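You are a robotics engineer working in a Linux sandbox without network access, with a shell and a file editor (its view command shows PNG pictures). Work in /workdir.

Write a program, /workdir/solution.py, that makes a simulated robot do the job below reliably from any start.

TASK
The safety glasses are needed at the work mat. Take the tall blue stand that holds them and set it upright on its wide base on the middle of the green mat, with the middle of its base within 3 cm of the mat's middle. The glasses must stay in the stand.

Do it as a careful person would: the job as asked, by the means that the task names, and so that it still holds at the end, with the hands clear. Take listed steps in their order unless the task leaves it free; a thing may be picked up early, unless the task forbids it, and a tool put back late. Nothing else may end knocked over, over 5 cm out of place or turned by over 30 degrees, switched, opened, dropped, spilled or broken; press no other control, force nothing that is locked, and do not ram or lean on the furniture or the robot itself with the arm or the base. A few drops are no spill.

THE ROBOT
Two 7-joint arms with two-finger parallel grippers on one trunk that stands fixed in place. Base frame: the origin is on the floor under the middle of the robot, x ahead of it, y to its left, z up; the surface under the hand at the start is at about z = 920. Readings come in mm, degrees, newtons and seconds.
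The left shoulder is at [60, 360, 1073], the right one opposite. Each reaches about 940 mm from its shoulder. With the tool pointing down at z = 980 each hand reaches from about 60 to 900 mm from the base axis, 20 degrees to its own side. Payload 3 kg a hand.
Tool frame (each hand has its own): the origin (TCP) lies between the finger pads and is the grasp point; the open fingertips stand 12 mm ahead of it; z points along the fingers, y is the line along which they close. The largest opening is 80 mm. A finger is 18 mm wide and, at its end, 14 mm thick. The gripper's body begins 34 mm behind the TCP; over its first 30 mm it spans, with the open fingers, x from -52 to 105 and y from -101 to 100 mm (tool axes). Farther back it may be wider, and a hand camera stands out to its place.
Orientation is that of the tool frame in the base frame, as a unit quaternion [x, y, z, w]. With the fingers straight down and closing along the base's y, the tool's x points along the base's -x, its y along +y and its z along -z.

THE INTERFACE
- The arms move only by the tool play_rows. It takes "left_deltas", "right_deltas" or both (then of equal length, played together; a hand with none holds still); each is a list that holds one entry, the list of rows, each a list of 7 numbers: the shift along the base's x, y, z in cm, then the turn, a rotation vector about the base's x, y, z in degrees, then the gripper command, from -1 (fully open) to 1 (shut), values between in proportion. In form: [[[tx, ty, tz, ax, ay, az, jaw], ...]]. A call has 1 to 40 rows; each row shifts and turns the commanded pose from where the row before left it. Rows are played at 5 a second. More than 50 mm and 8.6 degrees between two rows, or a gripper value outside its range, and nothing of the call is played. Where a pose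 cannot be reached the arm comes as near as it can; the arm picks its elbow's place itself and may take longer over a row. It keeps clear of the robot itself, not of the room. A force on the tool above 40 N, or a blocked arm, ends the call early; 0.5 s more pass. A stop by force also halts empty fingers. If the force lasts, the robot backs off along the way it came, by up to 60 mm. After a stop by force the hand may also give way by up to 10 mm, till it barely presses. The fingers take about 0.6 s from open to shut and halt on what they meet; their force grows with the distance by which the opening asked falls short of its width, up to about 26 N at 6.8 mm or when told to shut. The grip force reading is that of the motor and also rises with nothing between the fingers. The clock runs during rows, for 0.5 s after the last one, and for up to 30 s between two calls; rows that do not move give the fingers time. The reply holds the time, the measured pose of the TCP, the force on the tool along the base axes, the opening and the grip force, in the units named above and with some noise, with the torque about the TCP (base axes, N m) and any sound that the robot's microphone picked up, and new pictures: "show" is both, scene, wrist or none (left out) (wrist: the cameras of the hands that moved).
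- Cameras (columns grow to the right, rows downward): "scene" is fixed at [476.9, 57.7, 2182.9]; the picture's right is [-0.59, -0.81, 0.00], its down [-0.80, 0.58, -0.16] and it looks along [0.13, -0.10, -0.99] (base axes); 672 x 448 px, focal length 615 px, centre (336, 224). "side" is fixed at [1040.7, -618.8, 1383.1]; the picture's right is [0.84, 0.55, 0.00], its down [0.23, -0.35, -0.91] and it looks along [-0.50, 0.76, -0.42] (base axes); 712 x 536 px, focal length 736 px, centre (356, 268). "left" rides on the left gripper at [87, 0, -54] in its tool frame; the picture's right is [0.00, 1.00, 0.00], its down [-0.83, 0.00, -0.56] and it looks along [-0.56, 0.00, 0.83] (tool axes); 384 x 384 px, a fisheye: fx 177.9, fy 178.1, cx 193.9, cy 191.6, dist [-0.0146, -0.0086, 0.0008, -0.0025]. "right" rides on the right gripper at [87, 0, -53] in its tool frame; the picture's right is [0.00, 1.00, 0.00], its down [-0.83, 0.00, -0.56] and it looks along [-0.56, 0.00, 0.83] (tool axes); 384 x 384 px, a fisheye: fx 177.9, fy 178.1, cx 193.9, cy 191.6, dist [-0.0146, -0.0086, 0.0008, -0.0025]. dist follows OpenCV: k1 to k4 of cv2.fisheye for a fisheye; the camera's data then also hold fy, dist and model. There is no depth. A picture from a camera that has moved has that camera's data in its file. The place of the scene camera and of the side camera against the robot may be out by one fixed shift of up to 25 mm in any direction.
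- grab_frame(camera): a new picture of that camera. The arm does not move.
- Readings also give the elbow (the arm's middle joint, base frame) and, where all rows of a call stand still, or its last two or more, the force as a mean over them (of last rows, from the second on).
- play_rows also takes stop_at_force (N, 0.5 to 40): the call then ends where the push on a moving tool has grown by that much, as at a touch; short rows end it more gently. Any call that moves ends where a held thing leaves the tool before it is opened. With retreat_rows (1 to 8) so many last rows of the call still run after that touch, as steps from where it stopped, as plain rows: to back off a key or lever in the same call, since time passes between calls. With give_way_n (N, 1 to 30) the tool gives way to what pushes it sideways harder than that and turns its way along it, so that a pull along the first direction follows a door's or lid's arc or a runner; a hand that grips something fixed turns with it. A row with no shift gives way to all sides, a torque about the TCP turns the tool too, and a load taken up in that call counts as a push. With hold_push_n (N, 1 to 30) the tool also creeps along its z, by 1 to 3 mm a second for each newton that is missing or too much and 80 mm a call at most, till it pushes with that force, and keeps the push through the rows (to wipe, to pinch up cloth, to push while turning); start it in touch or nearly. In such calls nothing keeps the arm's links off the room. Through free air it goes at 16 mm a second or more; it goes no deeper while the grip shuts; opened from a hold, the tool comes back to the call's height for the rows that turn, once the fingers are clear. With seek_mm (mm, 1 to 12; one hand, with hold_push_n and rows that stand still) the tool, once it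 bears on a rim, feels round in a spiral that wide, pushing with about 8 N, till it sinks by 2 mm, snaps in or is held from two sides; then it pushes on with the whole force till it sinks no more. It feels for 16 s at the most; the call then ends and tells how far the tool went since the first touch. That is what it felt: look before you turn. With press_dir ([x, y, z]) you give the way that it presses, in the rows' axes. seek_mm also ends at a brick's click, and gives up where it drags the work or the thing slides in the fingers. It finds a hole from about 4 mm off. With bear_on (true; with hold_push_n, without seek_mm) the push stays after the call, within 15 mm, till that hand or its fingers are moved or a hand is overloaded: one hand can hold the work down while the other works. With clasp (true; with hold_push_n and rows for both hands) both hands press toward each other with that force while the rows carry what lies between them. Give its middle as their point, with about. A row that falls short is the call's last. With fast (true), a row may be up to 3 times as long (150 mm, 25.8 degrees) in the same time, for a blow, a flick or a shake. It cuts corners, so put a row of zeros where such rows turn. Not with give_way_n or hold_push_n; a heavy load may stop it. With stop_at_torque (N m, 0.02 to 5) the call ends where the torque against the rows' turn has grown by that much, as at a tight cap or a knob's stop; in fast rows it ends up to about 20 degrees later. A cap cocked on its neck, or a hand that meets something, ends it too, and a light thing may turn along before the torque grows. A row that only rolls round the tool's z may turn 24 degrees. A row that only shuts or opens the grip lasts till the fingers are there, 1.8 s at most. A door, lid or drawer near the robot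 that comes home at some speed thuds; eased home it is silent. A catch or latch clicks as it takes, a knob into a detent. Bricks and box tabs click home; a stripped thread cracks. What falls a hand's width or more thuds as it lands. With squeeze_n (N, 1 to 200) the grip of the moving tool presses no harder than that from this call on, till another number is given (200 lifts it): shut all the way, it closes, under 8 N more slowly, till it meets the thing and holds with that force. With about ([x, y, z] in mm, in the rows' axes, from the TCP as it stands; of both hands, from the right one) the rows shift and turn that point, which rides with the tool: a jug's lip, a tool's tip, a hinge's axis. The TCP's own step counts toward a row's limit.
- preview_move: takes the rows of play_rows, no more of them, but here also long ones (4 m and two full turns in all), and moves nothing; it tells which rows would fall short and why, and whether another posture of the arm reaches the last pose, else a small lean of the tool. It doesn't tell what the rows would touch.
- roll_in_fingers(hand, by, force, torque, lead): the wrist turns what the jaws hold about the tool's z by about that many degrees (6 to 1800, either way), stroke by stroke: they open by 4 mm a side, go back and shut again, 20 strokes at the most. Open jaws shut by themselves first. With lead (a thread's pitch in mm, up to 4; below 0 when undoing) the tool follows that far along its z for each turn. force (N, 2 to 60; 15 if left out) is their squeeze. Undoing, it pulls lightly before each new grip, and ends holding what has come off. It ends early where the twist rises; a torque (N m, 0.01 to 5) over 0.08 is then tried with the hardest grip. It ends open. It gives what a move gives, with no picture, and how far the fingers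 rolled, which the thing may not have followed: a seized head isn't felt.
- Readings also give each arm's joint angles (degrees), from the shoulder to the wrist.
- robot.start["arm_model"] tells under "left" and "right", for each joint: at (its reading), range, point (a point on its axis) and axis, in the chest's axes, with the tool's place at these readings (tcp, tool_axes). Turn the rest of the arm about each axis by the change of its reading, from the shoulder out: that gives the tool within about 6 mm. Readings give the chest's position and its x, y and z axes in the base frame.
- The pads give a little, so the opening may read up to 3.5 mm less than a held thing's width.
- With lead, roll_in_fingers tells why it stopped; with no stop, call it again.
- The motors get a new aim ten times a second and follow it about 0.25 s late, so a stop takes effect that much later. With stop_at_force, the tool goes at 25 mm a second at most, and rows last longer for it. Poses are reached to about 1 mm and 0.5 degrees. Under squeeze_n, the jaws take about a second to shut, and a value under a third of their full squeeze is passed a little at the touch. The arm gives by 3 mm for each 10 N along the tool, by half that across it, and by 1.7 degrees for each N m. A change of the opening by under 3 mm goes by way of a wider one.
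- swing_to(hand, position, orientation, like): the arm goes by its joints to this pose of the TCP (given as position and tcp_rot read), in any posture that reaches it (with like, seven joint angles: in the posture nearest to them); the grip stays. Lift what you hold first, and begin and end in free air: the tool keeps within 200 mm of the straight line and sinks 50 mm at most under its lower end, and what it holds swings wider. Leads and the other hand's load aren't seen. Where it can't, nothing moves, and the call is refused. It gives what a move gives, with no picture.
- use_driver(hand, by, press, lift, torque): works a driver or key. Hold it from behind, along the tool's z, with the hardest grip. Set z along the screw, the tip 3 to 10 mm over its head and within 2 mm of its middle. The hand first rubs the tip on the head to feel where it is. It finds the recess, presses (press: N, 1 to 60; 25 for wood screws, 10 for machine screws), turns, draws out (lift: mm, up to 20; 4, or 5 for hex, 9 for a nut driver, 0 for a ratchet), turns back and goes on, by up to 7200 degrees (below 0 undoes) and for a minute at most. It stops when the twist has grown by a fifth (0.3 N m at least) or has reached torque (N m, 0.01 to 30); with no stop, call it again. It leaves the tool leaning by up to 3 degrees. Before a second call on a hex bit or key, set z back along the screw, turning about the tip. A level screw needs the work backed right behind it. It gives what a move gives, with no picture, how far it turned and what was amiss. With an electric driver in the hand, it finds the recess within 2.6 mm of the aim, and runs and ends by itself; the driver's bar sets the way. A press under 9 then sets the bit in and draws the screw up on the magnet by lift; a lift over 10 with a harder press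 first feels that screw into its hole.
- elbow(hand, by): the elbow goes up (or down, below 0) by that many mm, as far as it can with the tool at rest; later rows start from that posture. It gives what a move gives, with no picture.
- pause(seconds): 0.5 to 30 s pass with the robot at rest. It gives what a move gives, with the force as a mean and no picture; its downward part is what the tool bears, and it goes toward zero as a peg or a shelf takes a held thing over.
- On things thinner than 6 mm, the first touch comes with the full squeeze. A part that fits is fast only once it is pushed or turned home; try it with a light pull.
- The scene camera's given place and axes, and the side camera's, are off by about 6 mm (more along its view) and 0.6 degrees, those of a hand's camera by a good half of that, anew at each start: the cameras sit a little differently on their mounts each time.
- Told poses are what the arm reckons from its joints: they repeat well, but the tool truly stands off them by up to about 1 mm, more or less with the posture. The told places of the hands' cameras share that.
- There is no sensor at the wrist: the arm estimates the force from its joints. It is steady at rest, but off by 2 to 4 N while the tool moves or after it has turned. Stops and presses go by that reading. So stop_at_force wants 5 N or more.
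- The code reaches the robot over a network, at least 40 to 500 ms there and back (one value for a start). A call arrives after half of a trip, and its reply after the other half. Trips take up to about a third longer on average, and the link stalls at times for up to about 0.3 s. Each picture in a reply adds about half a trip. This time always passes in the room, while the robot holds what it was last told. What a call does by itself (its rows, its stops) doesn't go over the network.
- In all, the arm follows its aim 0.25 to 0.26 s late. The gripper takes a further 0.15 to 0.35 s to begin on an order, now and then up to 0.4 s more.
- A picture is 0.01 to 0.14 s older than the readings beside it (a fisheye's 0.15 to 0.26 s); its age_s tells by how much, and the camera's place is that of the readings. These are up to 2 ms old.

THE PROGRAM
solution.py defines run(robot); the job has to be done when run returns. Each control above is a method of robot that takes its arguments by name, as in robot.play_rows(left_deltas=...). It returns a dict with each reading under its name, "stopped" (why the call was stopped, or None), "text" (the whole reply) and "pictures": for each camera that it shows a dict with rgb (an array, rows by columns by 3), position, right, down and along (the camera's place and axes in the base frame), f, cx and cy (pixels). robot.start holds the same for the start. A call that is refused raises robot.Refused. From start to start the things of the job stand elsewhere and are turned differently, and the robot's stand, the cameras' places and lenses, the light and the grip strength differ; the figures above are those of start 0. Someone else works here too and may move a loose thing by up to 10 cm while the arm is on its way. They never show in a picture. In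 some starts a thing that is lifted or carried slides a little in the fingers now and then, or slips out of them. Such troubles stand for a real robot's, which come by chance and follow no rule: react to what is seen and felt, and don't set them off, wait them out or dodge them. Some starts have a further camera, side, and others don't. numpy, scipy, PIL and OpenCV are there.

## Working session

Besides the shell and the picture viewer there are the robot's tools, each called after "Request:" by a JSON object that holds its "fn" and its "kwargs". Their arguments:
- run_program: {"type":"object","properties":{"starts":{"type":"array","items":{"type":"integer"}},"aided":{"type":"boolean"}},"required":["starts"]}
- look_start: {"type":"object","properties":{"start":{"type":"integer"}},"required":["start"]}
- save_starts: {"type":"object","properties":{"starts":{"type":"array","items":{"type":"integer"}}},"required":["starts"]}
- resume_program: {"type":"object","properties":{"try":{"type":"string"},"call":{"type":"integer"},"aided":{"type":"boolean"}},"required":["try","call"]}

Start 0 reads:
t: 0.0
left_position: [499.5, 177.9, 1191.0]
left_tcp_rot: [0.0, 1.0, 0.0, 0.0]
left_force: [0.0, 0.0, 0.0]
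left_wrist_torque: [0.0, 0.0, 0.0]
left_width: 80.0
left_grasp_force: 0.0
left_joint angles: [12.2, -15.8, 9.1, 117.9, 2.5, 77.7, 20.4]
left_elbow: [50.1, 349.0, 1399.0]
right_position: [625.4, -306.0, 1167.4]
right_tcp_rot: [0.001, 1.0, 0.0, -0.001]
right_force: [0.0, 0.0, 0.0]
right_wrist_torque: [0.0, 0.0, 0.0]
right_width: 80.0
right_grasp_force: 0.1
right_joint angles: [3.0, 1.0, 2.5, 103.1, -0.1, 76.1, 5.6]
right_elbow: [147.1, -352.0, 1388.0]
chest position: [-0.1, -0.2, 1072.9]
chest axes: [[1.0, -0.0002, 0.0], [0.0002, 1.0, 0.0], [0.0, 0.0, 1.0]]
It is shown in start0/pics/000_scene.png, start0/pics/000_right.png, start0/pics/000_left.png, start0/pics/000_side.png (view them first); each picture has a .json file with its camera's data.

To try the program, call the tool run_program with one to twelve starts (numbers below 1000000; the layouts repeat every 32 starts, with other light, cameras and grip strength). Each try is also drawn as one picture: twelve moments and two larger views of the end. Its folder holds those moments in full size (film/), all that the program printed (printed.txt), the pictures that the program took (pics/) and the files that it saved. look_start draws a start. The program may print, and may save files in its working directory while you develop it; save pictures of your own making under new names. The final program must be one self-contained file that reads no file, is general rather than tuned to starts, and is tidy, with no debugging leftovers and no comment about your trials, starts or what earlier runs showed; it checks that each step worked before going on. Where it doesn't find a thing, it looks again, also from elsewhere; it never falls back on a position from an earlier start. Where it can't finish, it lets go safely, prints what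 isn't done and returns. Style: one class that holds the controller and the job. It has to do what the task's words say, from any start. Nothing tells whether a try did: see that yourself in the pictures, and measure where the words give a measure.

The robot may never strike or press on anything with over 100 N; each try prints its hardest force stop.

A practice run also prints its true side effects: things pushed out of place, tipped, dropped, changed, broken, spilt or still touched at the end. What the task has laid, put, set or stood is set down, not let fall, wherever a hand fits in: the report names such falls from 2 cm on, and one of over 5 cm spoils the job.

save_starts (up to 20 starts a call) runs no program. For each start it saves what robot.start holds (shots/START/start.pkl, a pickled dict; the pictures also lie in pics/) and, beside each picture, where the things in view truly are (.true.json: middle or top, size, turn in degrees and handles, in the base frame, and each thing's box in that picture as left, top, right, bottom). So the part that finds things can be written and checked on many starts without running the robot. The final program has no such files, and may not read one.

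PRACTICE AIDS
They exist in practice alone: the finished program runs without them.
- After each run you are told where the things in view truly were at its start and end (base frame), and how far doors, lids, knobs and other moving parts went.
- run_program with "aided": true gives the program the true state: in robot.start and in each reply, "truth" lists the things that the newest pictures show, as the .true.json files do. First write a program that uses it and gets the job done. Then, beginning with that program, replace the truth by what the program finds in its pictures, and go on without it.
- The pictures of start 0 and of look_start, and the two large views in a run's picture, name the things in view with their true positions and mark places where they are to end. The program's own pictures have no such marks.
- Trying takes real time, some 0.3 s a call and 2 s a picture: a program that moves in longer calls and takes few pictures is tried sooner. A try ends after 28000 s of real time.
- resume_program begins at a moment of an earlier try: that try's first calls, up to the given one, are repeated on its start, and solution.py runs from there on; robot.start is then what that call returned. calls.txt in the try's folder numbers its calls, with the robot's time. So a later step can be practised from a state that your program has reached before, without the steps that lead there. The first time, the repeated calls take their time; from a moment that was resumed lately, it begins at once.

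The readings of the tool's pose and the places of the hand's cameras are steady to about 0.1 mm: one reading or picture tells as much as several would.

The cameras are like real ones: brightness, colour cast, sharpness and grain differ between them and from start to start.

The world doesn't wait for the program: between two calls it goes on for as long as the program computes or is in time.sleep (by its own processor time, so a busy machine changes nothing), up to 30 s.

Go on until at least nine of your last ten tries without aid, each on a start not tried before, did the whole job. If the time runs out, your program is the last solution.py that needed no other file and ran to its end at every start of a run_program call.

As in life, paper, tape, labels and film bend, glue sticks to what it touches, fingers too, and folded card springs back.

```bash
cd /workdir; ls -laR . | head -50; cat start0/pics/*.json; nproc; python3 -c "import cv2, numpy, scipy; print(cv2.__version__, numpy.__version__, scipy.__version__)"
```

```text
.:
total 16
drwxr-xr-x  4 agent agent 4096 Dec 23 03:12 .
drwxr-xr-x 22 root  root  4096 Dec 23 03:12 ..
drwxr-xr-x  2 agent agent 4096 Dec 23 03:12 pics
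drwxr-xr-x  3 agent agent 4096 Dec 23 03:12 start0

./pics:
total 8
drwxr-xr-x 2 agent agent 4096 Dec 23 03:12 .
drwxr-xr-x 4 agent agent 4096 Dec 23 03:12 ..

./start0:
total 12
drwxr-xr-x 3 agent agent 4096 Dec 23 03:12 .
drwxr-xr-x 4 agent agent 4096 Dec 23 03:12 ..
drwxr-xr-x 2 agent agent 4096 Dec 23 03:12 pics

./start0/pics:
total 1420
drwxr-xr-x 2 agent agent   4096 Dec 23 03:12 .
drwxr-xr-x 3 agent agent   4096 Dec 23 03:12 ..
-rw-r--r-- 1 agent agent    273 Jan  1  1970 000_left.json
-rw-r--r-- 1 agent agent 185187 Jan  1  1970 000_left.png
-rw-r--r-- 1 agent agent    273 Jan  1  1970 000_right.json
-rw-r--r-- 1 agent agent 226458 Jan  1  1970 000_right.png
-rw-r--r-- 1 agent agent    193 Jan  1  1970 000_scene.json
-rw-r--r-- 1 agent agent 428597 Jan  1  1970 000_scene.png
-rw-r--r-- 1 agent agent    197 Jan  1  1970 000_side.json
-rw-r--r-- 1 agent agent 579837 Jan  1  1970 000_side.png
{"position": [412.9, 178.4, 1244.9], "right": [0.0005, 1.0, -0.0004], "down": [0.8276, -0.0002, 0.5613], "along": [0.5613, -0.0006, -0.8276], "f": 177.9, "cx": 193.9, "cy": 191.6, "fy": 178.1, "dist": [-0.0146, -0.0086, 0.0008, -0.0025], "model": "fisheye", "age_s": 0.198}{"position": [539.1, -304.9, 1221.1], "right": [0.0012, 1.0, -0.0009], "down": [0.8281, -0.0005, 0.5605], "along": [0.5605, -0.0014, -0.8281], "f": 177.9, "cx": 193.9, "cy": 191.6, "fy": 178.1, "dist": [-0.0146, -0.0086, 0.0008, -0.0025], "model": "fisheye", "age_s": 0.23}{"position": [476.9, 57.7, 2182.9], "right": [-0.59, -0.8074, 0.0], "down": [-0.7966, 0.5821, -0.1629], "along": [0.1315, -0.0961, -0.9866], "f": 615.4, "cx": 336.0, "cy": 224.0, "age_s": 0.04}{"position": [1040.7, -618.8, 1383.1], "right": [0.8359, 0.5489, 0.0], "down": [0.2322, -0.3536, -0.9061], "along": [-0.4973, 0.7574, -0.4231], "f": 736.3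, "cx": 356.0, "cy": 268.0, "age_s": 0.029}2
4.12.0 2.3.5 1.16.1
```

View /workdir/start0/pics/000_scene.png

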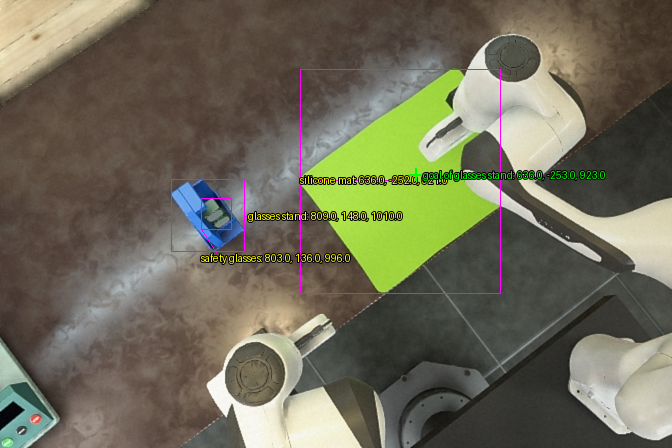

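View /workdir/start0/pics/000_side.png

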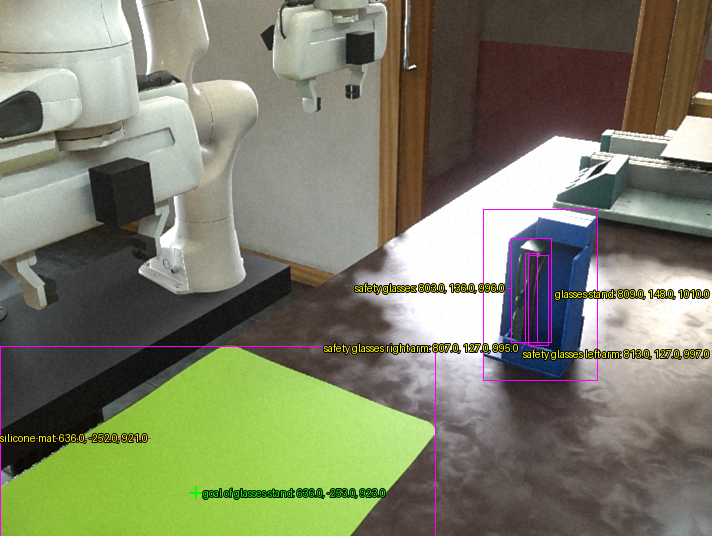

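View /workdir/start0/pics/000_left.png

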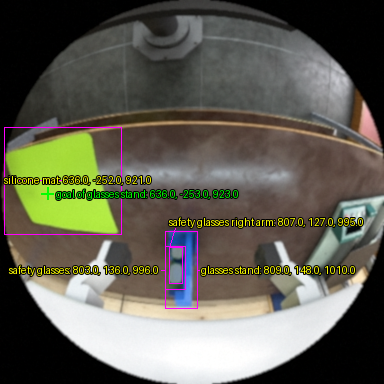

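View /workdir/start0/pics/000_right.png

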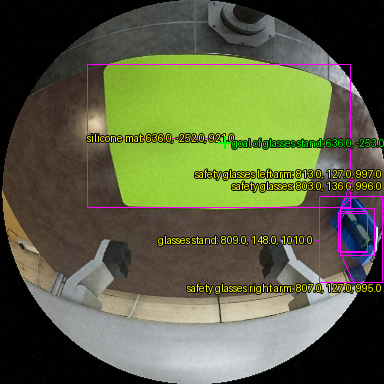

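Request:
{"fn": "save_starts", "kwargs": {"starts": [0,1,2,3,4,5,6,7,8,9,10,11,12,13,14,15,16,17,18,19]}}

```text
shots/0: start.pkl, pics/000_scene.true.json, pics/000_right.true.json, pics/000_left.true.json, pics/000_side.true.json
shots/1: start.pkl, pics/000_scene.true.json, pics/000_right.true.json, pics/000_left.true.json, pics/000_side.true.json
shots/2: start.pkl, pics/000_scene.true.json, pics/000_right.true.json, pics/000_left.true.json, pics/000_side.true.json
shots/3: start.pkl, pics/000_scene.true.json, pics/000_right.true.json, pics/000_left.true.json, pics/000_side.true.json
shots/4: start.pkl, pics/000_scene.true.json, pics/000_right.true.json, pics/000_left.true.json, pics/000_side.true.json
shots/5: start.pkl, pics/000_scene.true.json, pics/000_right.true.json, pics/000_left.true.json, pics/000_side.true.json
shots/6: start.pkl, pics/000_scene.true.json, pics/000_right.true.json, pics/000_left.true.json, pics/000_side.true.json
shots/7: start.pkl, pics/000_scene.true.json, pics/000_right.true.json, pics/000_left.true.json, pics/000_side.true.json
shots/8: start.pkl, pics/000_scene.true.json, pics/000_right.true.json, pics/000_left.true.json, pics/000_side.true.json
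shots/9: start.pkl, pics/000_scene.true.json, pics/000_right.true.json, pics/000_left.true.json, pics/000_side.true.json
shots/10: start.pkl, pics/000_scene.true.json, pics/000_right.true.json, pics/000_left.true.json, pics/000_side.true.json
shots/11: start.pkl, pics/000_scene.true.json, pics/000_right.true.json, pics/000_left.true.json, pics/000_side.true.json
shots/12: start.pkl, pics/000_scene.true.json, pics/000_right.true.json, pics/000_left.true.json, pics/000_side.true.json
shots/13: start.pkl, pics/000_scene.true.json, pics/000_right.true.json, pics/000_left.true.json, pics/000_side.true.json
shots/14: start.pkl, pics/000_scene.true.json, pics/000_right.true.json, pics/000_left.true.json, pics/000_side.true.json
shots/15: start.pkl, pics/000_scene.true.json, pics/000_right.true.json, pics/000_left.true.json, pics/000_side.true.json
shots/16: start.pkl, pics/000_scene.true.json, pics/000_right.true.json, pics/000_left.true.json, pics/000_side.true.json
shots/17: start.pkl, pics/000_scene.true.json, pics/000_right.true.json, pics/000_left.true.json, pics/000_side.true.json
shots/18: start.pkl, pics/000_scene.true.json, pics/000_right.true.json, pics/000_left.true.json, pics/000_side.true.json
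shots/19: start.pkl, pics/000_scene.true.json, pics/000_right.true.json, pics/000_left.true.json, pics/000_side.true.json
```

```bash
cd /workdir; ls shots/0 shots/0/pics; cat shots/0/pics/000_scene.true.json; echo; cat shots/0/pics/000_side.true.json; python3 -c "
import pickle
d=pickle.load(open('shots/0/start.pkl','rb'))
for k,v in d.items():
    if k=='pictures':
        for c,p in v.items(): print(c,{a:(b if a!='rgb' else b.shape) for a,b in p.items()})
    else: print(k,v)
"
```

```text
shots/0:
pics
start.pkl

shots/0/pics:
000_left.json
000_left.png
000_left.true.json
000_right.json
000_right.png
000_right.true.json
000_scene.json
000_scene.png
000_scene.true.json
000_side.json
000_side.png
000_side.true.json
{"time_s": 0.0, "things": [{"name": "glasses stand", "centre": [809.0, 148.0, 1010.0], "size": [76.0, 95.0, 180.0], "yaw": -90.0, "tilt": 0, "foot_top_z": [920.0, 1100.0], "box": [171, 179, 244, 251]}, {"name": "silicone mat", "centre": [636.0, -252.0, 921.0], "corners": [[784.0, -466.0, 921.0], [783.0, -41.0, 921.0], [485.0, -37.0, 921.0], [485.0, -462.0, 921.0]], "top_z": 921.0, "own_corners": [[485.0, -37.0, 921.0], [485.0, -462.0, 921.0], [784.0, -466.0, 921.0], [783.0, -41.0, 921.0]], "lies_open": 1.0, "box": [300, 69, 500, 293]}, {"name": "safety glasses", "centre": [803.0, 136.0, 996.0], "size": [39.0, 24.0, 142.0], "yaw": -90.0, "tilt": 0, "foot_top_z": [925.0, 1067.0], "box": [201, 198, 231, 229]}, {"name": "safety glasses right arm", "centre": [807.0, 127.0, 995.0], "moves": "turns", "axis": [0.0, -1.0, 0.0], "pivot": [807.0, 125.0, 1061.0], "now": 0.0, "shut_open": [0.0, 90.0]}, {"name": "safety glasses left arm", "centre": [813.0, 127.0, 997.0], "moves": "turns", "axis": [0.0, 1.0, 0.0], "pivot": [813.0, 125.0, 930.0], "now": 0.0, "shut_open":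 [0.0, 90.0]}]}
{"time_s": 0.0, "things": [{"name": "glasses stand", "centre": [809.0, 148.0, 1010.0], "size": [76.0, 95.0, 180.0], "yaw": -90.0, "tilt": 0, "foot_top_z": [920.0, 1100.0], "box": [483, 209, 597, 380]}, {"name": "silicone mat", "centre": [636.0, -252.0, 921.0], "corners": [[784.0, -466.0, 921.0], [783.0, -41.0, 921.0], [485.0, -37.0, 921.0], [485.0, -462.0, 921.0]], "top_z": 921.0, "own_corners": [[485.0, -37.0, 921.0], [485.0, -462.0, 921.0], [784.0, -466.0, 921.0], [783.0, -41.0, 921.0]], "lies_open": 1.0, "box": [0, 346, 435, 536]}, {"name": "safety glasses", "centre": [803.0, 136.0, 996.0], "size": [39.0, 24.0, 142.0], "yaw": -90.0, "tilt": 0, "foot_top_z": [925.0, 1067.0], "box": [511, 238, 551, 342]}, {"name": "safety glasses right arm", "centre": [807.0, 127.0, 995.0], "moves": "turns", "axis": [0.0, -1.0, 0.0], "pivot": [807.0, 125.0, 1061.0], "now": 0.0, "shut_open": [0.0, 90.0], "box": [525, 253, 537, 342]}, {"name": "safety glasses left arm", "centre": [813.0, 127.0, 997.0], "moves": "turns", "axis": [0.0, 1.0, 0.0], "pivot": [813.0, 125.0, 930.0], "now": 0.0, "shut_open": [0.0, 90.0], "box": [528, 255, 548, 345]}]}stopped None
text t: 0.0
left_position: [499.5, 177.9, 1191.0]
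left_tcp_rot: [0.0, 1.0, 0.0, 0.0]
left_force: [0.0, 0.0, 0.0]
left_wrist_torque: [0.0, 0.0, 0.0]
left_width: 80.0
left_grasp_force: 0.0
left_joint angles: [12.2, -15.8, 9.1, 117.9, 2.5, 77.7, 20.4]
left_elbow: [50.1, 349.0, 1399.0]
right_position: [625.4, -306.0, 1167.4]
right_tcp_rot: [0.001, 1.0, 0.0, -0.001]
right_force: [0.0, 0.0, 0.0]
right_wrist_torque: [0.0, 0.0, 0.0]
right_width: 80.0
right_grasp_force: 0.1
right_joint angles: [3.0, 1.0, 2.5, 103.1, -0.1, 76.1, 5.6]
right_elbow: [147.1, -352.0, 1388.0]
chest position: [-0.1, -0.2, 1072.9]
chest axes: [[1.0, -0.0002, 0.0], [0.0002, 1.0, 0.0], [0.0, 0.0, 1.0]]
t 0.0
left_position [499.5, 177.9, 1191.0]
left_tcp_rot [0.0, 1.0, 0.0, 0.0]
left_force [0.0, 0.0, 0.0]
left_wrist_torque [0.0, 0.0, 0.0]
left_width 80.0
left_grasp_force 0.0
left_joint angles [12.2, -15.8, 9.1, 117.9, 2.5, 77.7, 20.4]
left_elbow [50.1, 349.0, 1399.0]
right_position [625.4, -306.0, 1167.4]
right_tcp_rot [0.001, 1.0, 0.0, -0.001]
right_force [0.0, 0.0, 0.0]
right_wrist_torque [0.0, 0.0, 0.0]
right_width 80.0
right_grasp_force 0.1
right_joint angles [3.0, 1.0, 2.5, 103.1, -0.1, 76.1, 5.6]
right_elbow [147.1, -352.0, 1388.0]
chest position [-0.1, -0.2, 1072.9]
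chest axes [[1.0, -0.0002, 0.0], [0.0002, 1.0, 0.0], [0.0, 0.0, 1.0]]
scene {'position': array([ 476.9,   57.7, 2182.9]), 'right': array([-0.59  , -0.8074,  0.    ]), 'down': array([-0.7966,  0.5821, -0.1629]), 'along': array([ 0.1315, -0.0961, -0.9866]), 'f': 615.4, 'cx': 336.0, 'cy': 224.0, 'age_s': 0.04, 'rgb': (448, 672, 3)}
right {'position': array([ 539.1, -304.9, 1221.1]), 'right': array([ 1.2e-03,  1.0e+00, -9.0e-04]), 'down': array([ 8.281e-01, -5.000e-04,  5.605e-01]), 'along': array([ 0.5605, -0.0014, -0.8281]), 'f': 177.9, 'cx': 193.9, 'cy': 191.6, 'fy': 178.1, 'dist': array([-0.0146, -0.0086,  0.0008, -0.0025]), 'model': 'fisheye', 'age_s': 0.23, 'rgb': (384, 384, 3)}
left {'position': array([ 412.9,  178.4, 1244.9]), 'right': array([ 5.e-04,  1.e+00, -4.e-04]), 'down': array([ 8.276e-01, -2.000e-04,  5.613e-01]), 'along': array([ 5.613e-01, -6.000e-04, -8.276e-01]), 'f': 177.9, 'cx': 193.9, 'cy': 191.6, 'fy': 178.1, 'dist': array([-0.0146, -0.0086,  0.0008, -0.0025]), 'model': 'fisheye', 'age_s': 0.198, 'rgb': (384, 384, 3)}
side {'position': array([1040.7, -618.8, 1383.1]), 'right': array([0.8359, 0.5489, 0.    ]), 'down': array([ 0.2322, -0.3536, -0.9061]), 'along': array([-0.4973,  0.7574, -0.4231]), 'f': 736.3, 'cx': 356.0, 'cy': 268.0, 'age_s': 0.029, 'rgb': (536, 712, 3)}
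arm_model {'left': {'at': [12.18, -15.77, 9.09, 117.87, 2.51, 77.75, 20.37], 'range': [[-164.0, 164.0], [-99.0, 99.0], [-164.0, 164.0], [6.0, 174.0], [-164.0, 164.0], [-33.0, 179.0], [-209.0, 119.0]], 'point': [[60.0, 360.0, 0.0], [60.0, 360.0, 0.0], [-23.9, 378.1, 304.1], [50.0, 348.8, 326.2], [416.8, 208.6, 325.1], [416.8, 208.6, 325.1], [499.3, 177.9, 218.1]], 'axis': [[0.0, 0.0, -1.0], [0.2109, 0.9775, 0.0], [0.2656, -0.0573, -0.9624], [0.3569, 0.9332, 0.0429], [-0.9159, 0.3405, 0.2126], [0.3485, 0.9373, 0.0001], [0.0004, -0.0002, 1.0]], 'slides': [False, False, False, False, False, False, False], 'tcp': [499.2, 178.0, 118.1], 'tool_axes': [[-1.0, 0.0004, 0.0004], [0.0004, 1.0, 0.0002], [-0.0004, 0.0002, -1.0]]}, 'right': {'at': [3.03, 0.96, 2.47, 103.06, -0.06, 76.05, 5.58], 'range': [[-164.0, 164.0], [-99.0, 99.0], [-164.0, 164.0], [6.0, 174.0], [-164.0, 164.0], [-33.0, 179.0], [-209.0, 119.0]], 'point': [[60.0, -360.0, 0.0], [60.0, -360.0, 0.0], [65.3, -359.7, 316.0], [147.4, -351.8, 314.6], [538.1, -314.2, 301.6], [538.1, -314.2, 301.6], [625.6, -305.8, 194.5]], 'axis': [[0.0, 0.0, 1.0], [-0.0528, 0.9986, 0.0], [0.0167, 0.0009, 0.9999], [-0.0958, 0.9954, 0.0007], [0.9657, 0.0931, -0.2422], [-0.0961, 0.9954, -0.0004], [-0.0012, -0.0005, -1.0]], 'slides': [False, False, False, False, False, False, False], 'tcp': [625.5, -305.8, 94.5], 'tool_axes': [[-1.0, 0.0012, 0.0012], [0.0012, 1.0, -0.0005], [-0.0012, -0.0005, -1.0]]}}
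```

```bash
cd /workdir; cat > summ.py <<'E'
import pickle,json,glob,os,sys
import numpy as np
for s in sorted(int(x) for x in os.listdir('shots')):
    d=pickle.load(open(f'shots/{s}/start.pkl','rb'))
    th={}
    for f in glob.glob(f'shots/{s}/pics/*.true.json'):
        for t in json.load(open(f))['things']: th[t['name']]=t
    st=th.get('glasses stand'); m=th.get('silicone mat'); g=th.get('safety glasses')
    c=np.array(m['corners'])
    print(s,list(d['pictures']), 'stand',st['centre'],st['size'],st['yaw'],st['foot_top_z'],'mat',m['centre'],np.round(np.linalg.norm(c[0]-c[1])),np.round(np.linalg.norm(c[2]-c[1])),'L',d['left_position'],'R',d['right_position'],[k for k in th if 'glasses' not in k and 'mat' not in k], g and (g['centre'],g['size'],g['yaw']), d['chest position'])
E
python3 summ.py
python3 - <<'E'
from PIL import Image
for cam,w,h in (('scene',672,448),('side',712,536)):
  for k in range(2):
    im=Image.new('RGB',(w*3,h*4))
    for i in range(10):
        im.paste(Image.open(f'/workdir/shots/{k*10+i}/pics/000_{cam}.png'),((i%3)*w,(i//3)*h))
    im.save(f'/workdir/pics/m_{cam}{k}.png')
E
```

```text
0 ['scene', 'right', 'left', 'side'] stand [809.0, 148.0, 1010.0] [76.0, 95.0, 180.0] -90.0 [920.0, 1100.0] mat [636.0, -252.0, 921.0] 425.0 298.0 L [499.5, 177.9, 1191.0] R [625.4, -306.0, 1167.4] [] ([803.0, 136.0, 996.0], [39.0, 24.0, 142.0], -90.0) [-0.1, -0.2, 1072.9]
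1 ['scene', 'right', 'left', 'side'] stand [773.0, 233.0, 1010.0] [76.0, 95.0, 180.0] -90.0 [920.0, 1100.0] mat [636.0, -252.0, 921.0] 425.0 298.0 L [575.5, 199.9, 1241.0] R [488.8, -161.3, 1227.1] [] ([767.0, 221.0, 996.0], [39.0, 24.0, 142.0], -90.0) [0.1, 0.0, 1073.1]
2 ['scene', 'right', 'left', 'side'] stand [759.0, 198.0, 1010.0] [76.0, 95.0, 180.0] -90.0 [920.0, 1100.0] mat [586.0, -202.0, 921.0] 425.0 298.0 L [606.1, 326.0, 1179.0] R [466.5, -217.6, 1183.4] ['filament printer stop button', 'filament printer purge button'] ([753.0, 186.0, 996.0], [39.0, 24.0, 142.0], -90.0) [-0.1, -0.0, 1073.1]
3 ['scene', 'right', 'left', 'side'] stand [773.0, 295.0, 1010.0] [76.0, 95.0, 180.0] -90.0 [920.0, 1100.0] mat [636.0, -252.0, 921.0] 425.0 298.0 L [651.4, 241.7, 1212.7] R [630.1, -274.1, 1204.2] [] ([767.0, 283.0, 996.0], [39.0, 24.0, 142.0], -90.0) [-0.1, 0.1, 1072.9]
4 ['scene', 'right', 'left', 'side'] stand [763.0, 148.0, 1010.0] [76.0, 95.0, 180.0] -90.0 [920.0, 1100.0] mat [686.0, -252.0, 921.0] 425.0 298.0 L [563.4, 243.3, 1208.6] R [462.8, -284.3, 1149.1] [] ([757.0, 136.0, 996.0], [39.0, 24.0, 142.0], -90.0) [0.1, 0.1, 1073.2]
5 ['scene', 'right', 'left', 'side'] stand [723.0, 93.0, 1010.0] [76.0, 95.0, 180.0] -90.0 [920.0, 1100.0] mat [586.0, -202.0, 921.0] 425.0 298.0 L [528.0, 235.0, 1163.6] R [476.1, -220.8, 1142.7] [] ([717.0, 81.0, 996.0], [39.0, 24.0, 142.0], -90.0) [0.1, 0.1, 1073.1]
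6 ['scene', 'right', 'left', 'side'] stand [654.0, 148.0, 1010.0] [76.0, 95.0, 180.0] -90.0 [920.0, 1100.0] mat [636.0, -252.0, 921.0] 425.0 298.0 L [498.6, 165.7, 1241.9] R [483.4, -226.7, 1188.3] [] ([648.0, 136.0, 996.0], [39.0, 24.0, 142.0], -90.0) [-0.0, 0.0, 1073.0]
7 ['scene', 'right', 'left', 'side'] stand [773.0, 133.0, 1010.0] [76.0, 95.0, 180.0] -90.0 [920.0, 1100.0] mat [636.0, -202.0, 921.0] 425.0 298.0 L [611.6, 259.8, 1161.3] R [597.4, -266.2, 1243.6] [] ([767.0, 121.0, 996.0], [39.0, 24.0, 142.0], -90.0) [-0.0, 0.1, 1073.0]
8 ['scene', 'right', 'left', 'side'] stand [945.0, 248.0, 1010.0] [76.0, 95.0, 180.0] -90.0 [920.0, 1100.0] mat [636.0, -152.0, 921.0] 425.0 298.0 L [603.1, 298.5, 1219.7] R [601.6, -235.5, 1249.7] [] ([939.0, 236.0, 996.0], [39.0, 24.0, 142.0], -90.0) [0.0, -0.1, 1073.0]
9 ['scene', 'right', 'left', 'side'] stand [773.0, 334.0, 1010.0] [76.0, 95.0, 180.0] -90.0 [920.0, 1100.0] mat [636.0, -252.0, 921.0] 425.0 298.0 L [527.4, 272.3, 1239.0] R [614.0, -276.1, 1166.2] [] ([767.0, 322.0, 996.0], [39.0, 24.0, 142.0], -90.0) [-0.0, -0.1, 1073.0]
10 ['scene', 'right', 'left', 'side'] stand [825.0, 148.0, 1010.0] [76.0, 95.0, 180.0] -90.0 [920.0, 1100.0] mat [636.0, -252.0, 921.0] 425.0 298.0 L [516.6, 137.3, 1220.1] R [553.6, -292.0, 1202.8] [] ([819.0, 136.0, 996.0], [39.0, 24.0, 142.0], -90.0) [0.1, 0.1, 1072.9]
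11 ['scene', 'right', 'left', 'side'] stand [922.0, 198.0, 1010.0] [76.0, 95.0, 180.0] -90.0 [920.0, 1100.0] mat [686.0, -202.0, 921.0] 425.0 298.0 L [608.3, 239.8, 1226.7] R [513.3, -163.4, 1234.3] [] ([916.0, 186.0, 996.0], [39.0, 24.0, 142.0], -90.0) [-0.1, -0.1, 1073.2]
12 ['scene', 'right', 'left', 'side'] stand [575.0, 198.0, 1010.0] [76.0, 95.0, 180.0] -90.0 [920.0, 1100.0] mat [636.0, -202.0, 921.0] 425.0 298.0 L [580.0, 268.4, 1189.0] R [594.8, -213.5, 1241.7] [] ([569.0, 186.0, 996.0], [39.0, 24.0, 142.0], -90.0) [0.2, -0.2, 1072.9]
13 ['scene', 'right', 'left', 'side'] stand [773.0, 149.0, 1010.0] [76.0, 95.0, 180.0] -90.0 [920.0, 1100.0] mat [636.0, -202.0, 921.0] 425.0 298.0 L [567.1, 221.4, 1232.4] R [501.7, -208.4, 1245.2] [] ([767.0, 137.0, 996.0], [39.0, 24.0, 142.0], -90.0) [0.1, -0.1, 1073.0]
14 ['scene', 'right', 'left', 'side'] stand [907.0, 148.0, 1010.0] [76.0, 95.0, 180.0] -90.0 [920.0, 1100.0] mat [636.0, -252.0, 921.0] 425.0 298.0 L [564.5, 145.8, 1221.5] R [611.0, -339.5, 1250.3] [] ([901.0, 136.0, 996.0], [39.0, 24.0, 142.0], -90.0) [0.0, -0.1, 1073.0]
15 ['scene', 'right', 'left', 'side'] stand [781.0, 248.0, 1010.0] [76.0, 95.0, 180.0] -90.0 [920.0, 1100.0] mat [586.0, -152.0, 921.0] 425.0 298.0 L [553.4, 289.5, 1216.5] R [601.6, -231.0, 1218.3] [] ([775.0, 236.0, 996.0], [39.0, 24.0, 142.0], -90.0) [-0.1, 0.1, 1072.8]
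16 ['scene', 'right', 'left', 'side'] stand [866.0, 248.0, 1010.0] [76.0, 95.0, 180.0] -90.0 [920.0, 1100.0] mat [636.0, -152.0, 921.0] 425.0 298.0 L [521.3, 308.4, 1241.5] R [627.1, -204.2, 1189.0] [] ([860.0, 236.0, 996.0], [39.0, 24.0, 142.0], -90.0) [0.0, 0.1, 1073.0]
17 ['scene', 'right', 'left', 'side'] stand [893.0, 248.0, 1010.0] [76.0, 95.0, 180.0] -90.0 [920.0, 1100.0] mat [586.0, -152.0, 921.0] 425.0 298.0 L [460.5, 271.6, 1189.8] R [618.3, -152.1, 1168.8] [] None [-0.1, 0.1, 1073.0]
18 ['scene', 'right', 'left', 'side'] stand [823.0, 355.0, 1010.0] [76.0, 95.0, 180.0] -90.0 [920.0, 1100.0] mat [686.0, -202.0, 921.0] 425.0 298.0 L [477.7, 314.7, 1219.3] R [533.0, -151.0, 1187.2] [] ([817.0, 343.0, 996.0], [39.0, 24.0, 142.0], -90.0) [0.1, -0.0, 1073.0]
19 ['scene', 'right', 'left', 'side'] stand [836.0, 148.0, 1010.0] [76.0, 95.0, 180.0] -90.0 [920.0, 1100.0] mat [586.0, -252.0, 921.0] 425.0 298.0 L [591.7, 147.6, 1232.0] R [647.2, -260.4, 1170.7] [] ([830.0, 136.0, 996.0], [39.0, 24.0, 142.0], -90.0) [-0.1, 0.0, 1073.2]
```

View /workdir/pics/m_scene0.png

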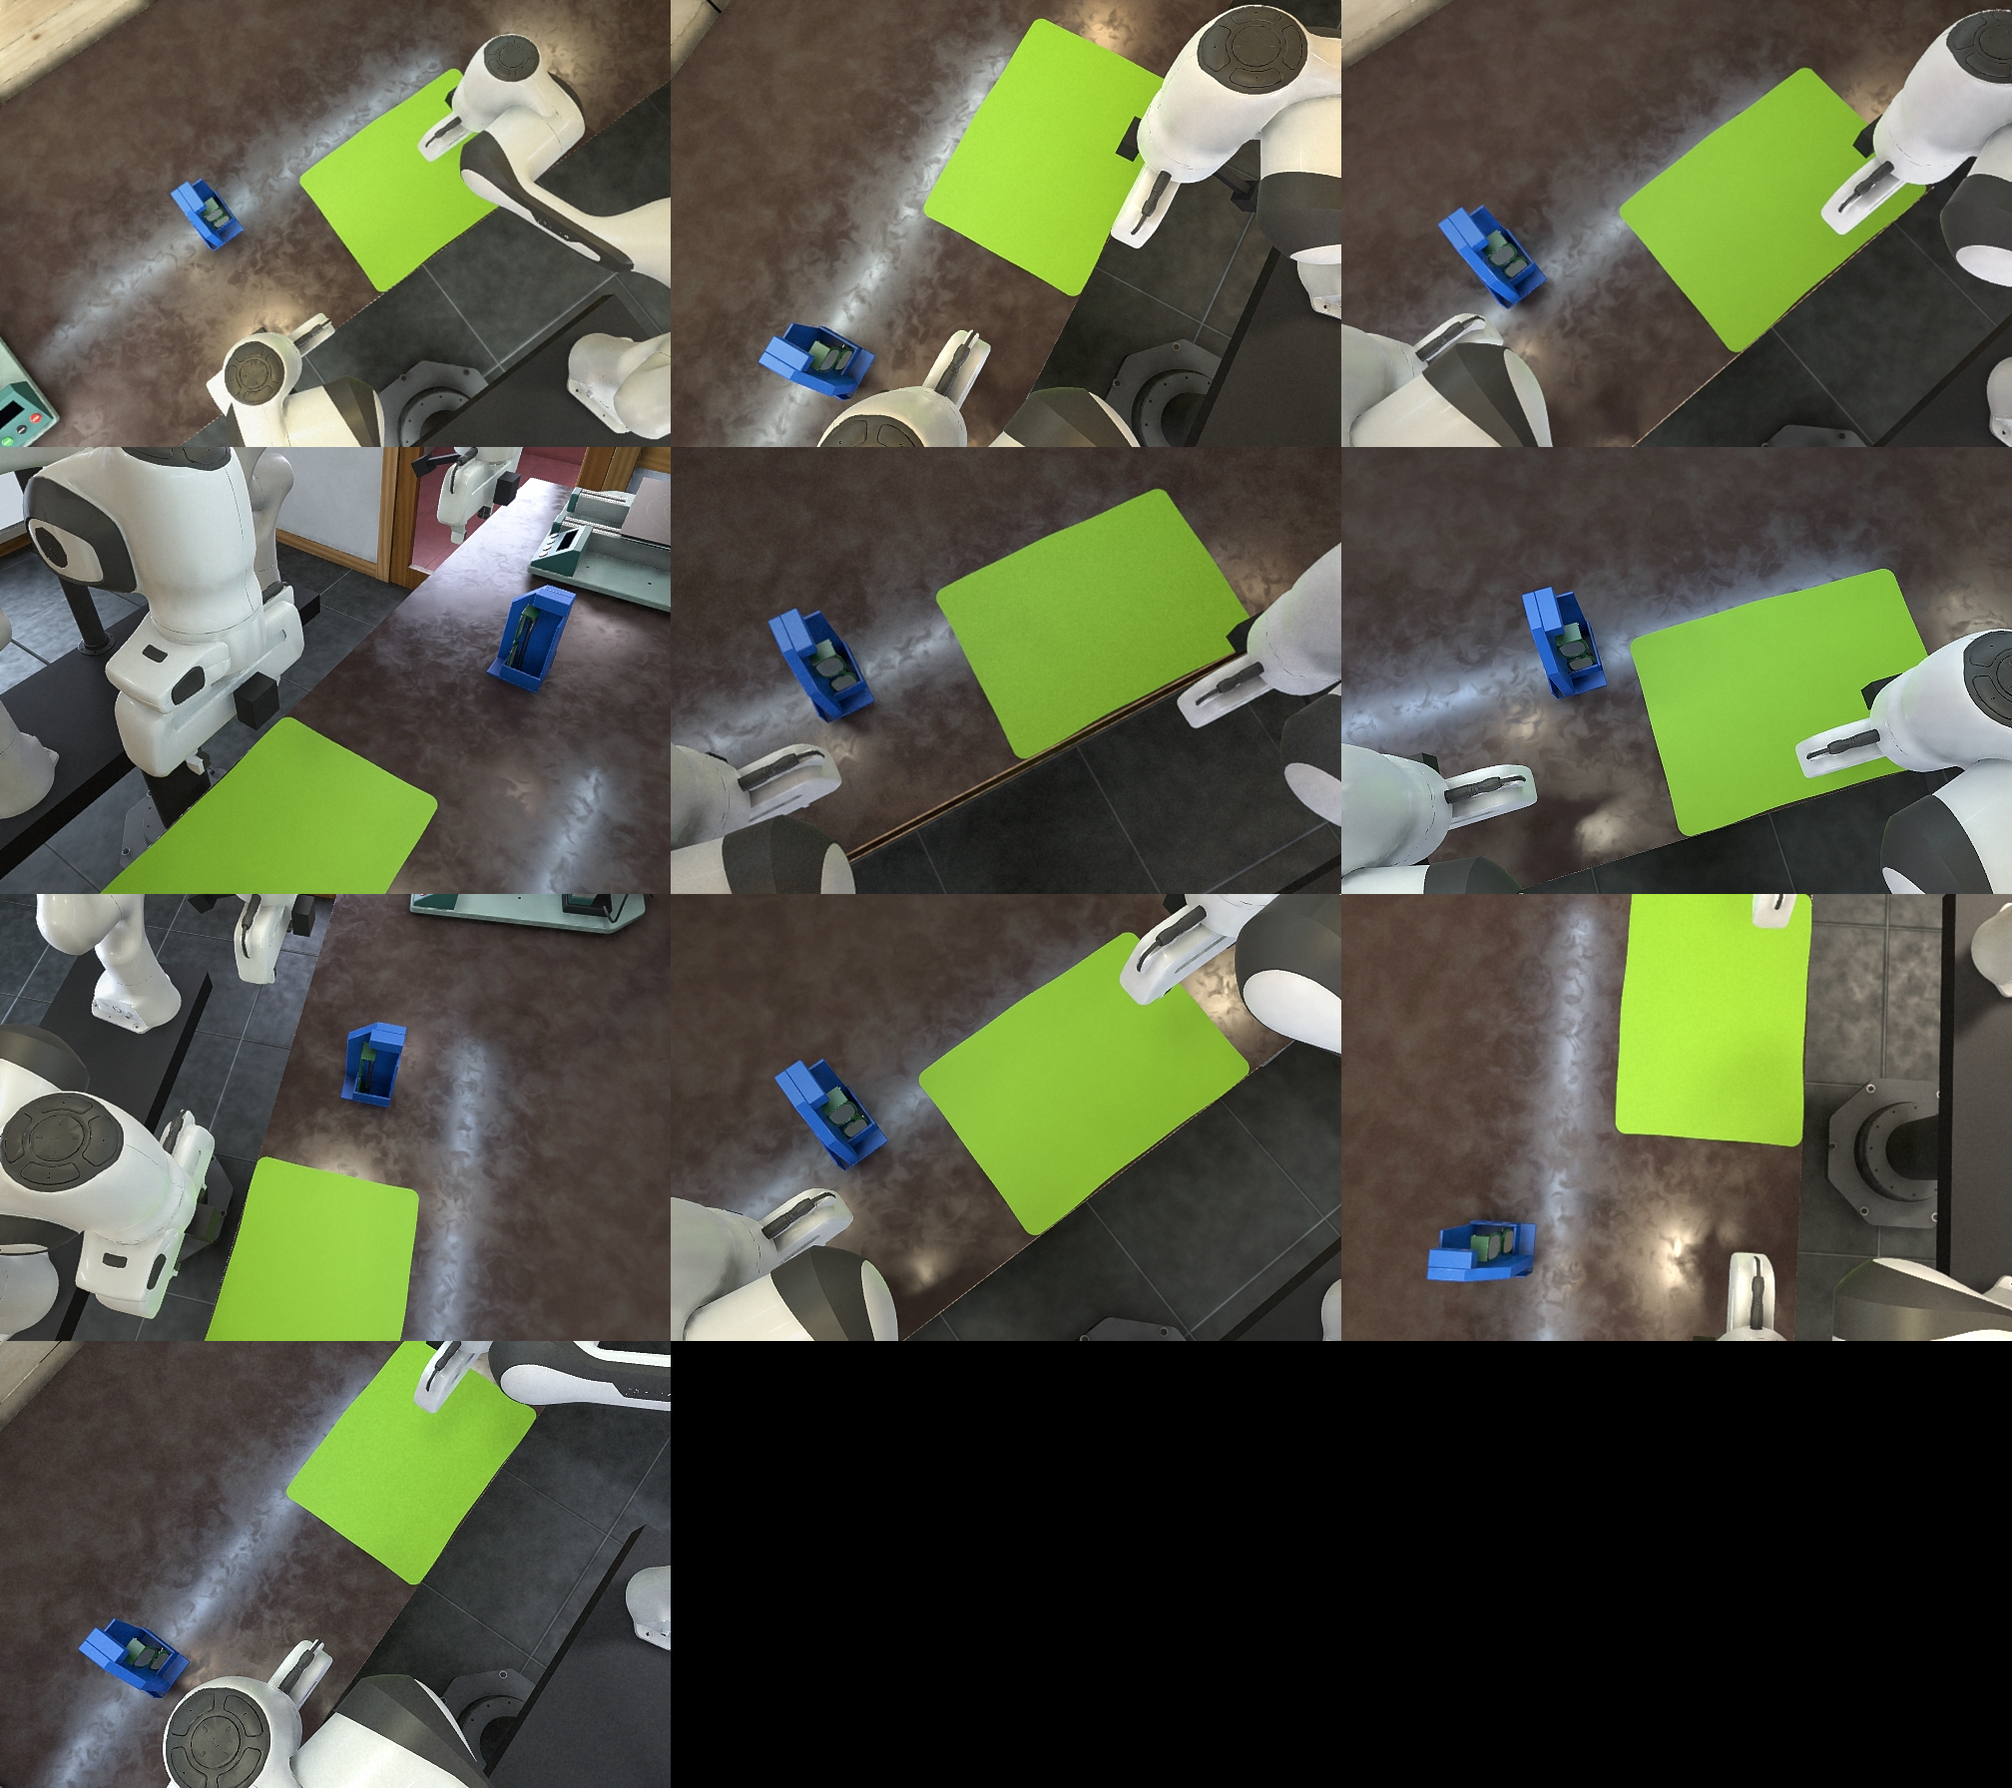

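View /workdir/pics/m_side0.png

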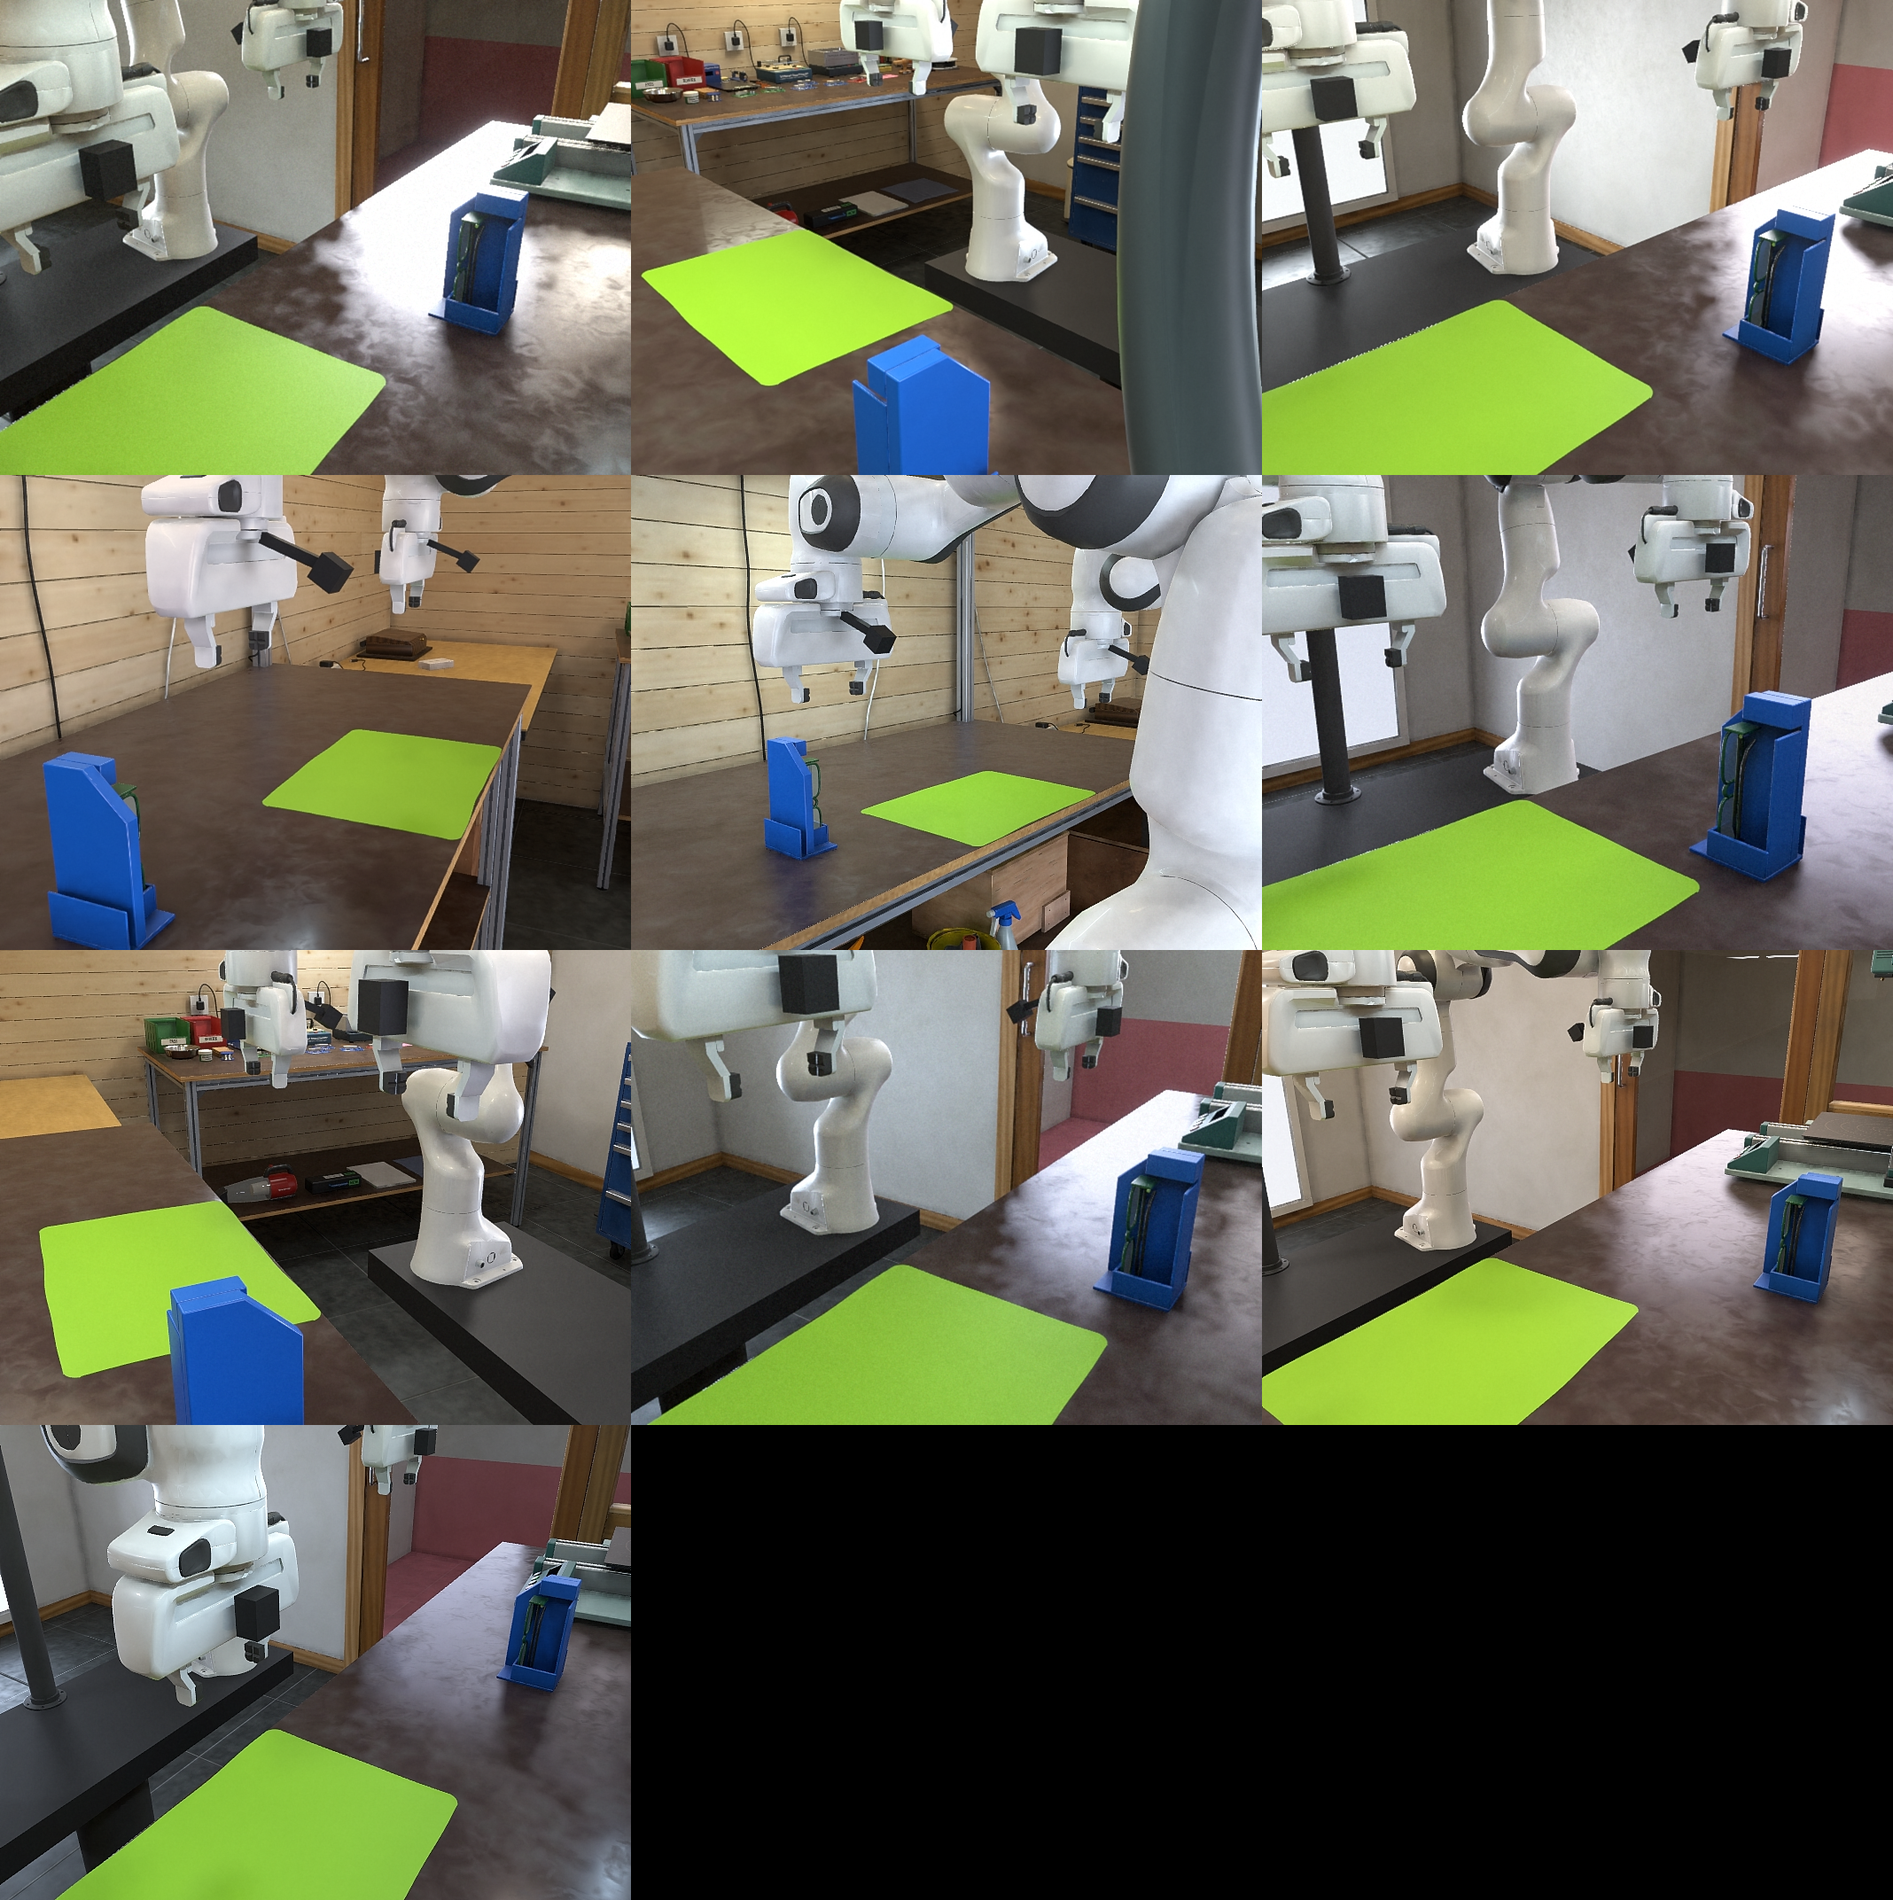

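```bash
cd /workdir; python3 - <<'E'
from PIL import Image
import json
tiles=[]
for s in range(20):
    for cam in ('side','scene'):
        th={t['name']:t for t in json.load(open(f'shots/{s}/pics/000_{cam}.true.json'))['things']}
        if 'glasses stand' in th and 'box' in th['glasses stand']:
            b=th['glasses stand']['box']
            tiles.append(((b[3]-b[1]),s,cam,b))
tiles.sort(reverse=True)
print(tiles[:16])
im=Image.new('RGB',(4*450,3*600))
for i,(h,s,cam,b) in enumerate(tiles[:12]):
    p=Image.open(f'shots/{s}/pics/000_{cam}.png')
    cx,cy=(b[0]+b[2])/2,(b[1]+b[3])/2; H=h*1.1; W=H*.75
    im.paste(p.crop((int(cx-W/2),int(cy-H/2),int(cx+W/2),int(cy+H/2))).resize((450,600),Image.LANCZOS),((i%4)*450,(i//4)*600))
im.save('pics/zoom.png')
E
```

```text
[(224, 3, 'side', [48, 312, 198, 536]), (218, 5, 'side', [482, 243, 621, 461]), (216, 15, 'side', [34, 313, 171, 529]), (213, 13, 'side', [59, 323, 198, 536]), (204, 19, 'side', [48, 323, 190, 527]), (188, 16, 'side', [28, 295, 142, 483]), (187, 7, 'side', [521, 222, 648, 409]), (184, 2, 'side', [519, 229, 648, 413]), (182, 10, 'side', [561, 233, 687, 415]), (172, 17, 'side', [48, 364, 194, 536]), (171, 0, 'side', [483, 209, 597, 380]), (169, 6, 'side', [188, 367, 343, 536]), (165, 11, 'side', [543, 238, 660, 403]), (163, 12, 'side', [473, 189, 586, 352]), (158, 1, 'side', [250, 378, 414, 536]), (149, 8, 'side', [554, 251, 656, 400])]
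```

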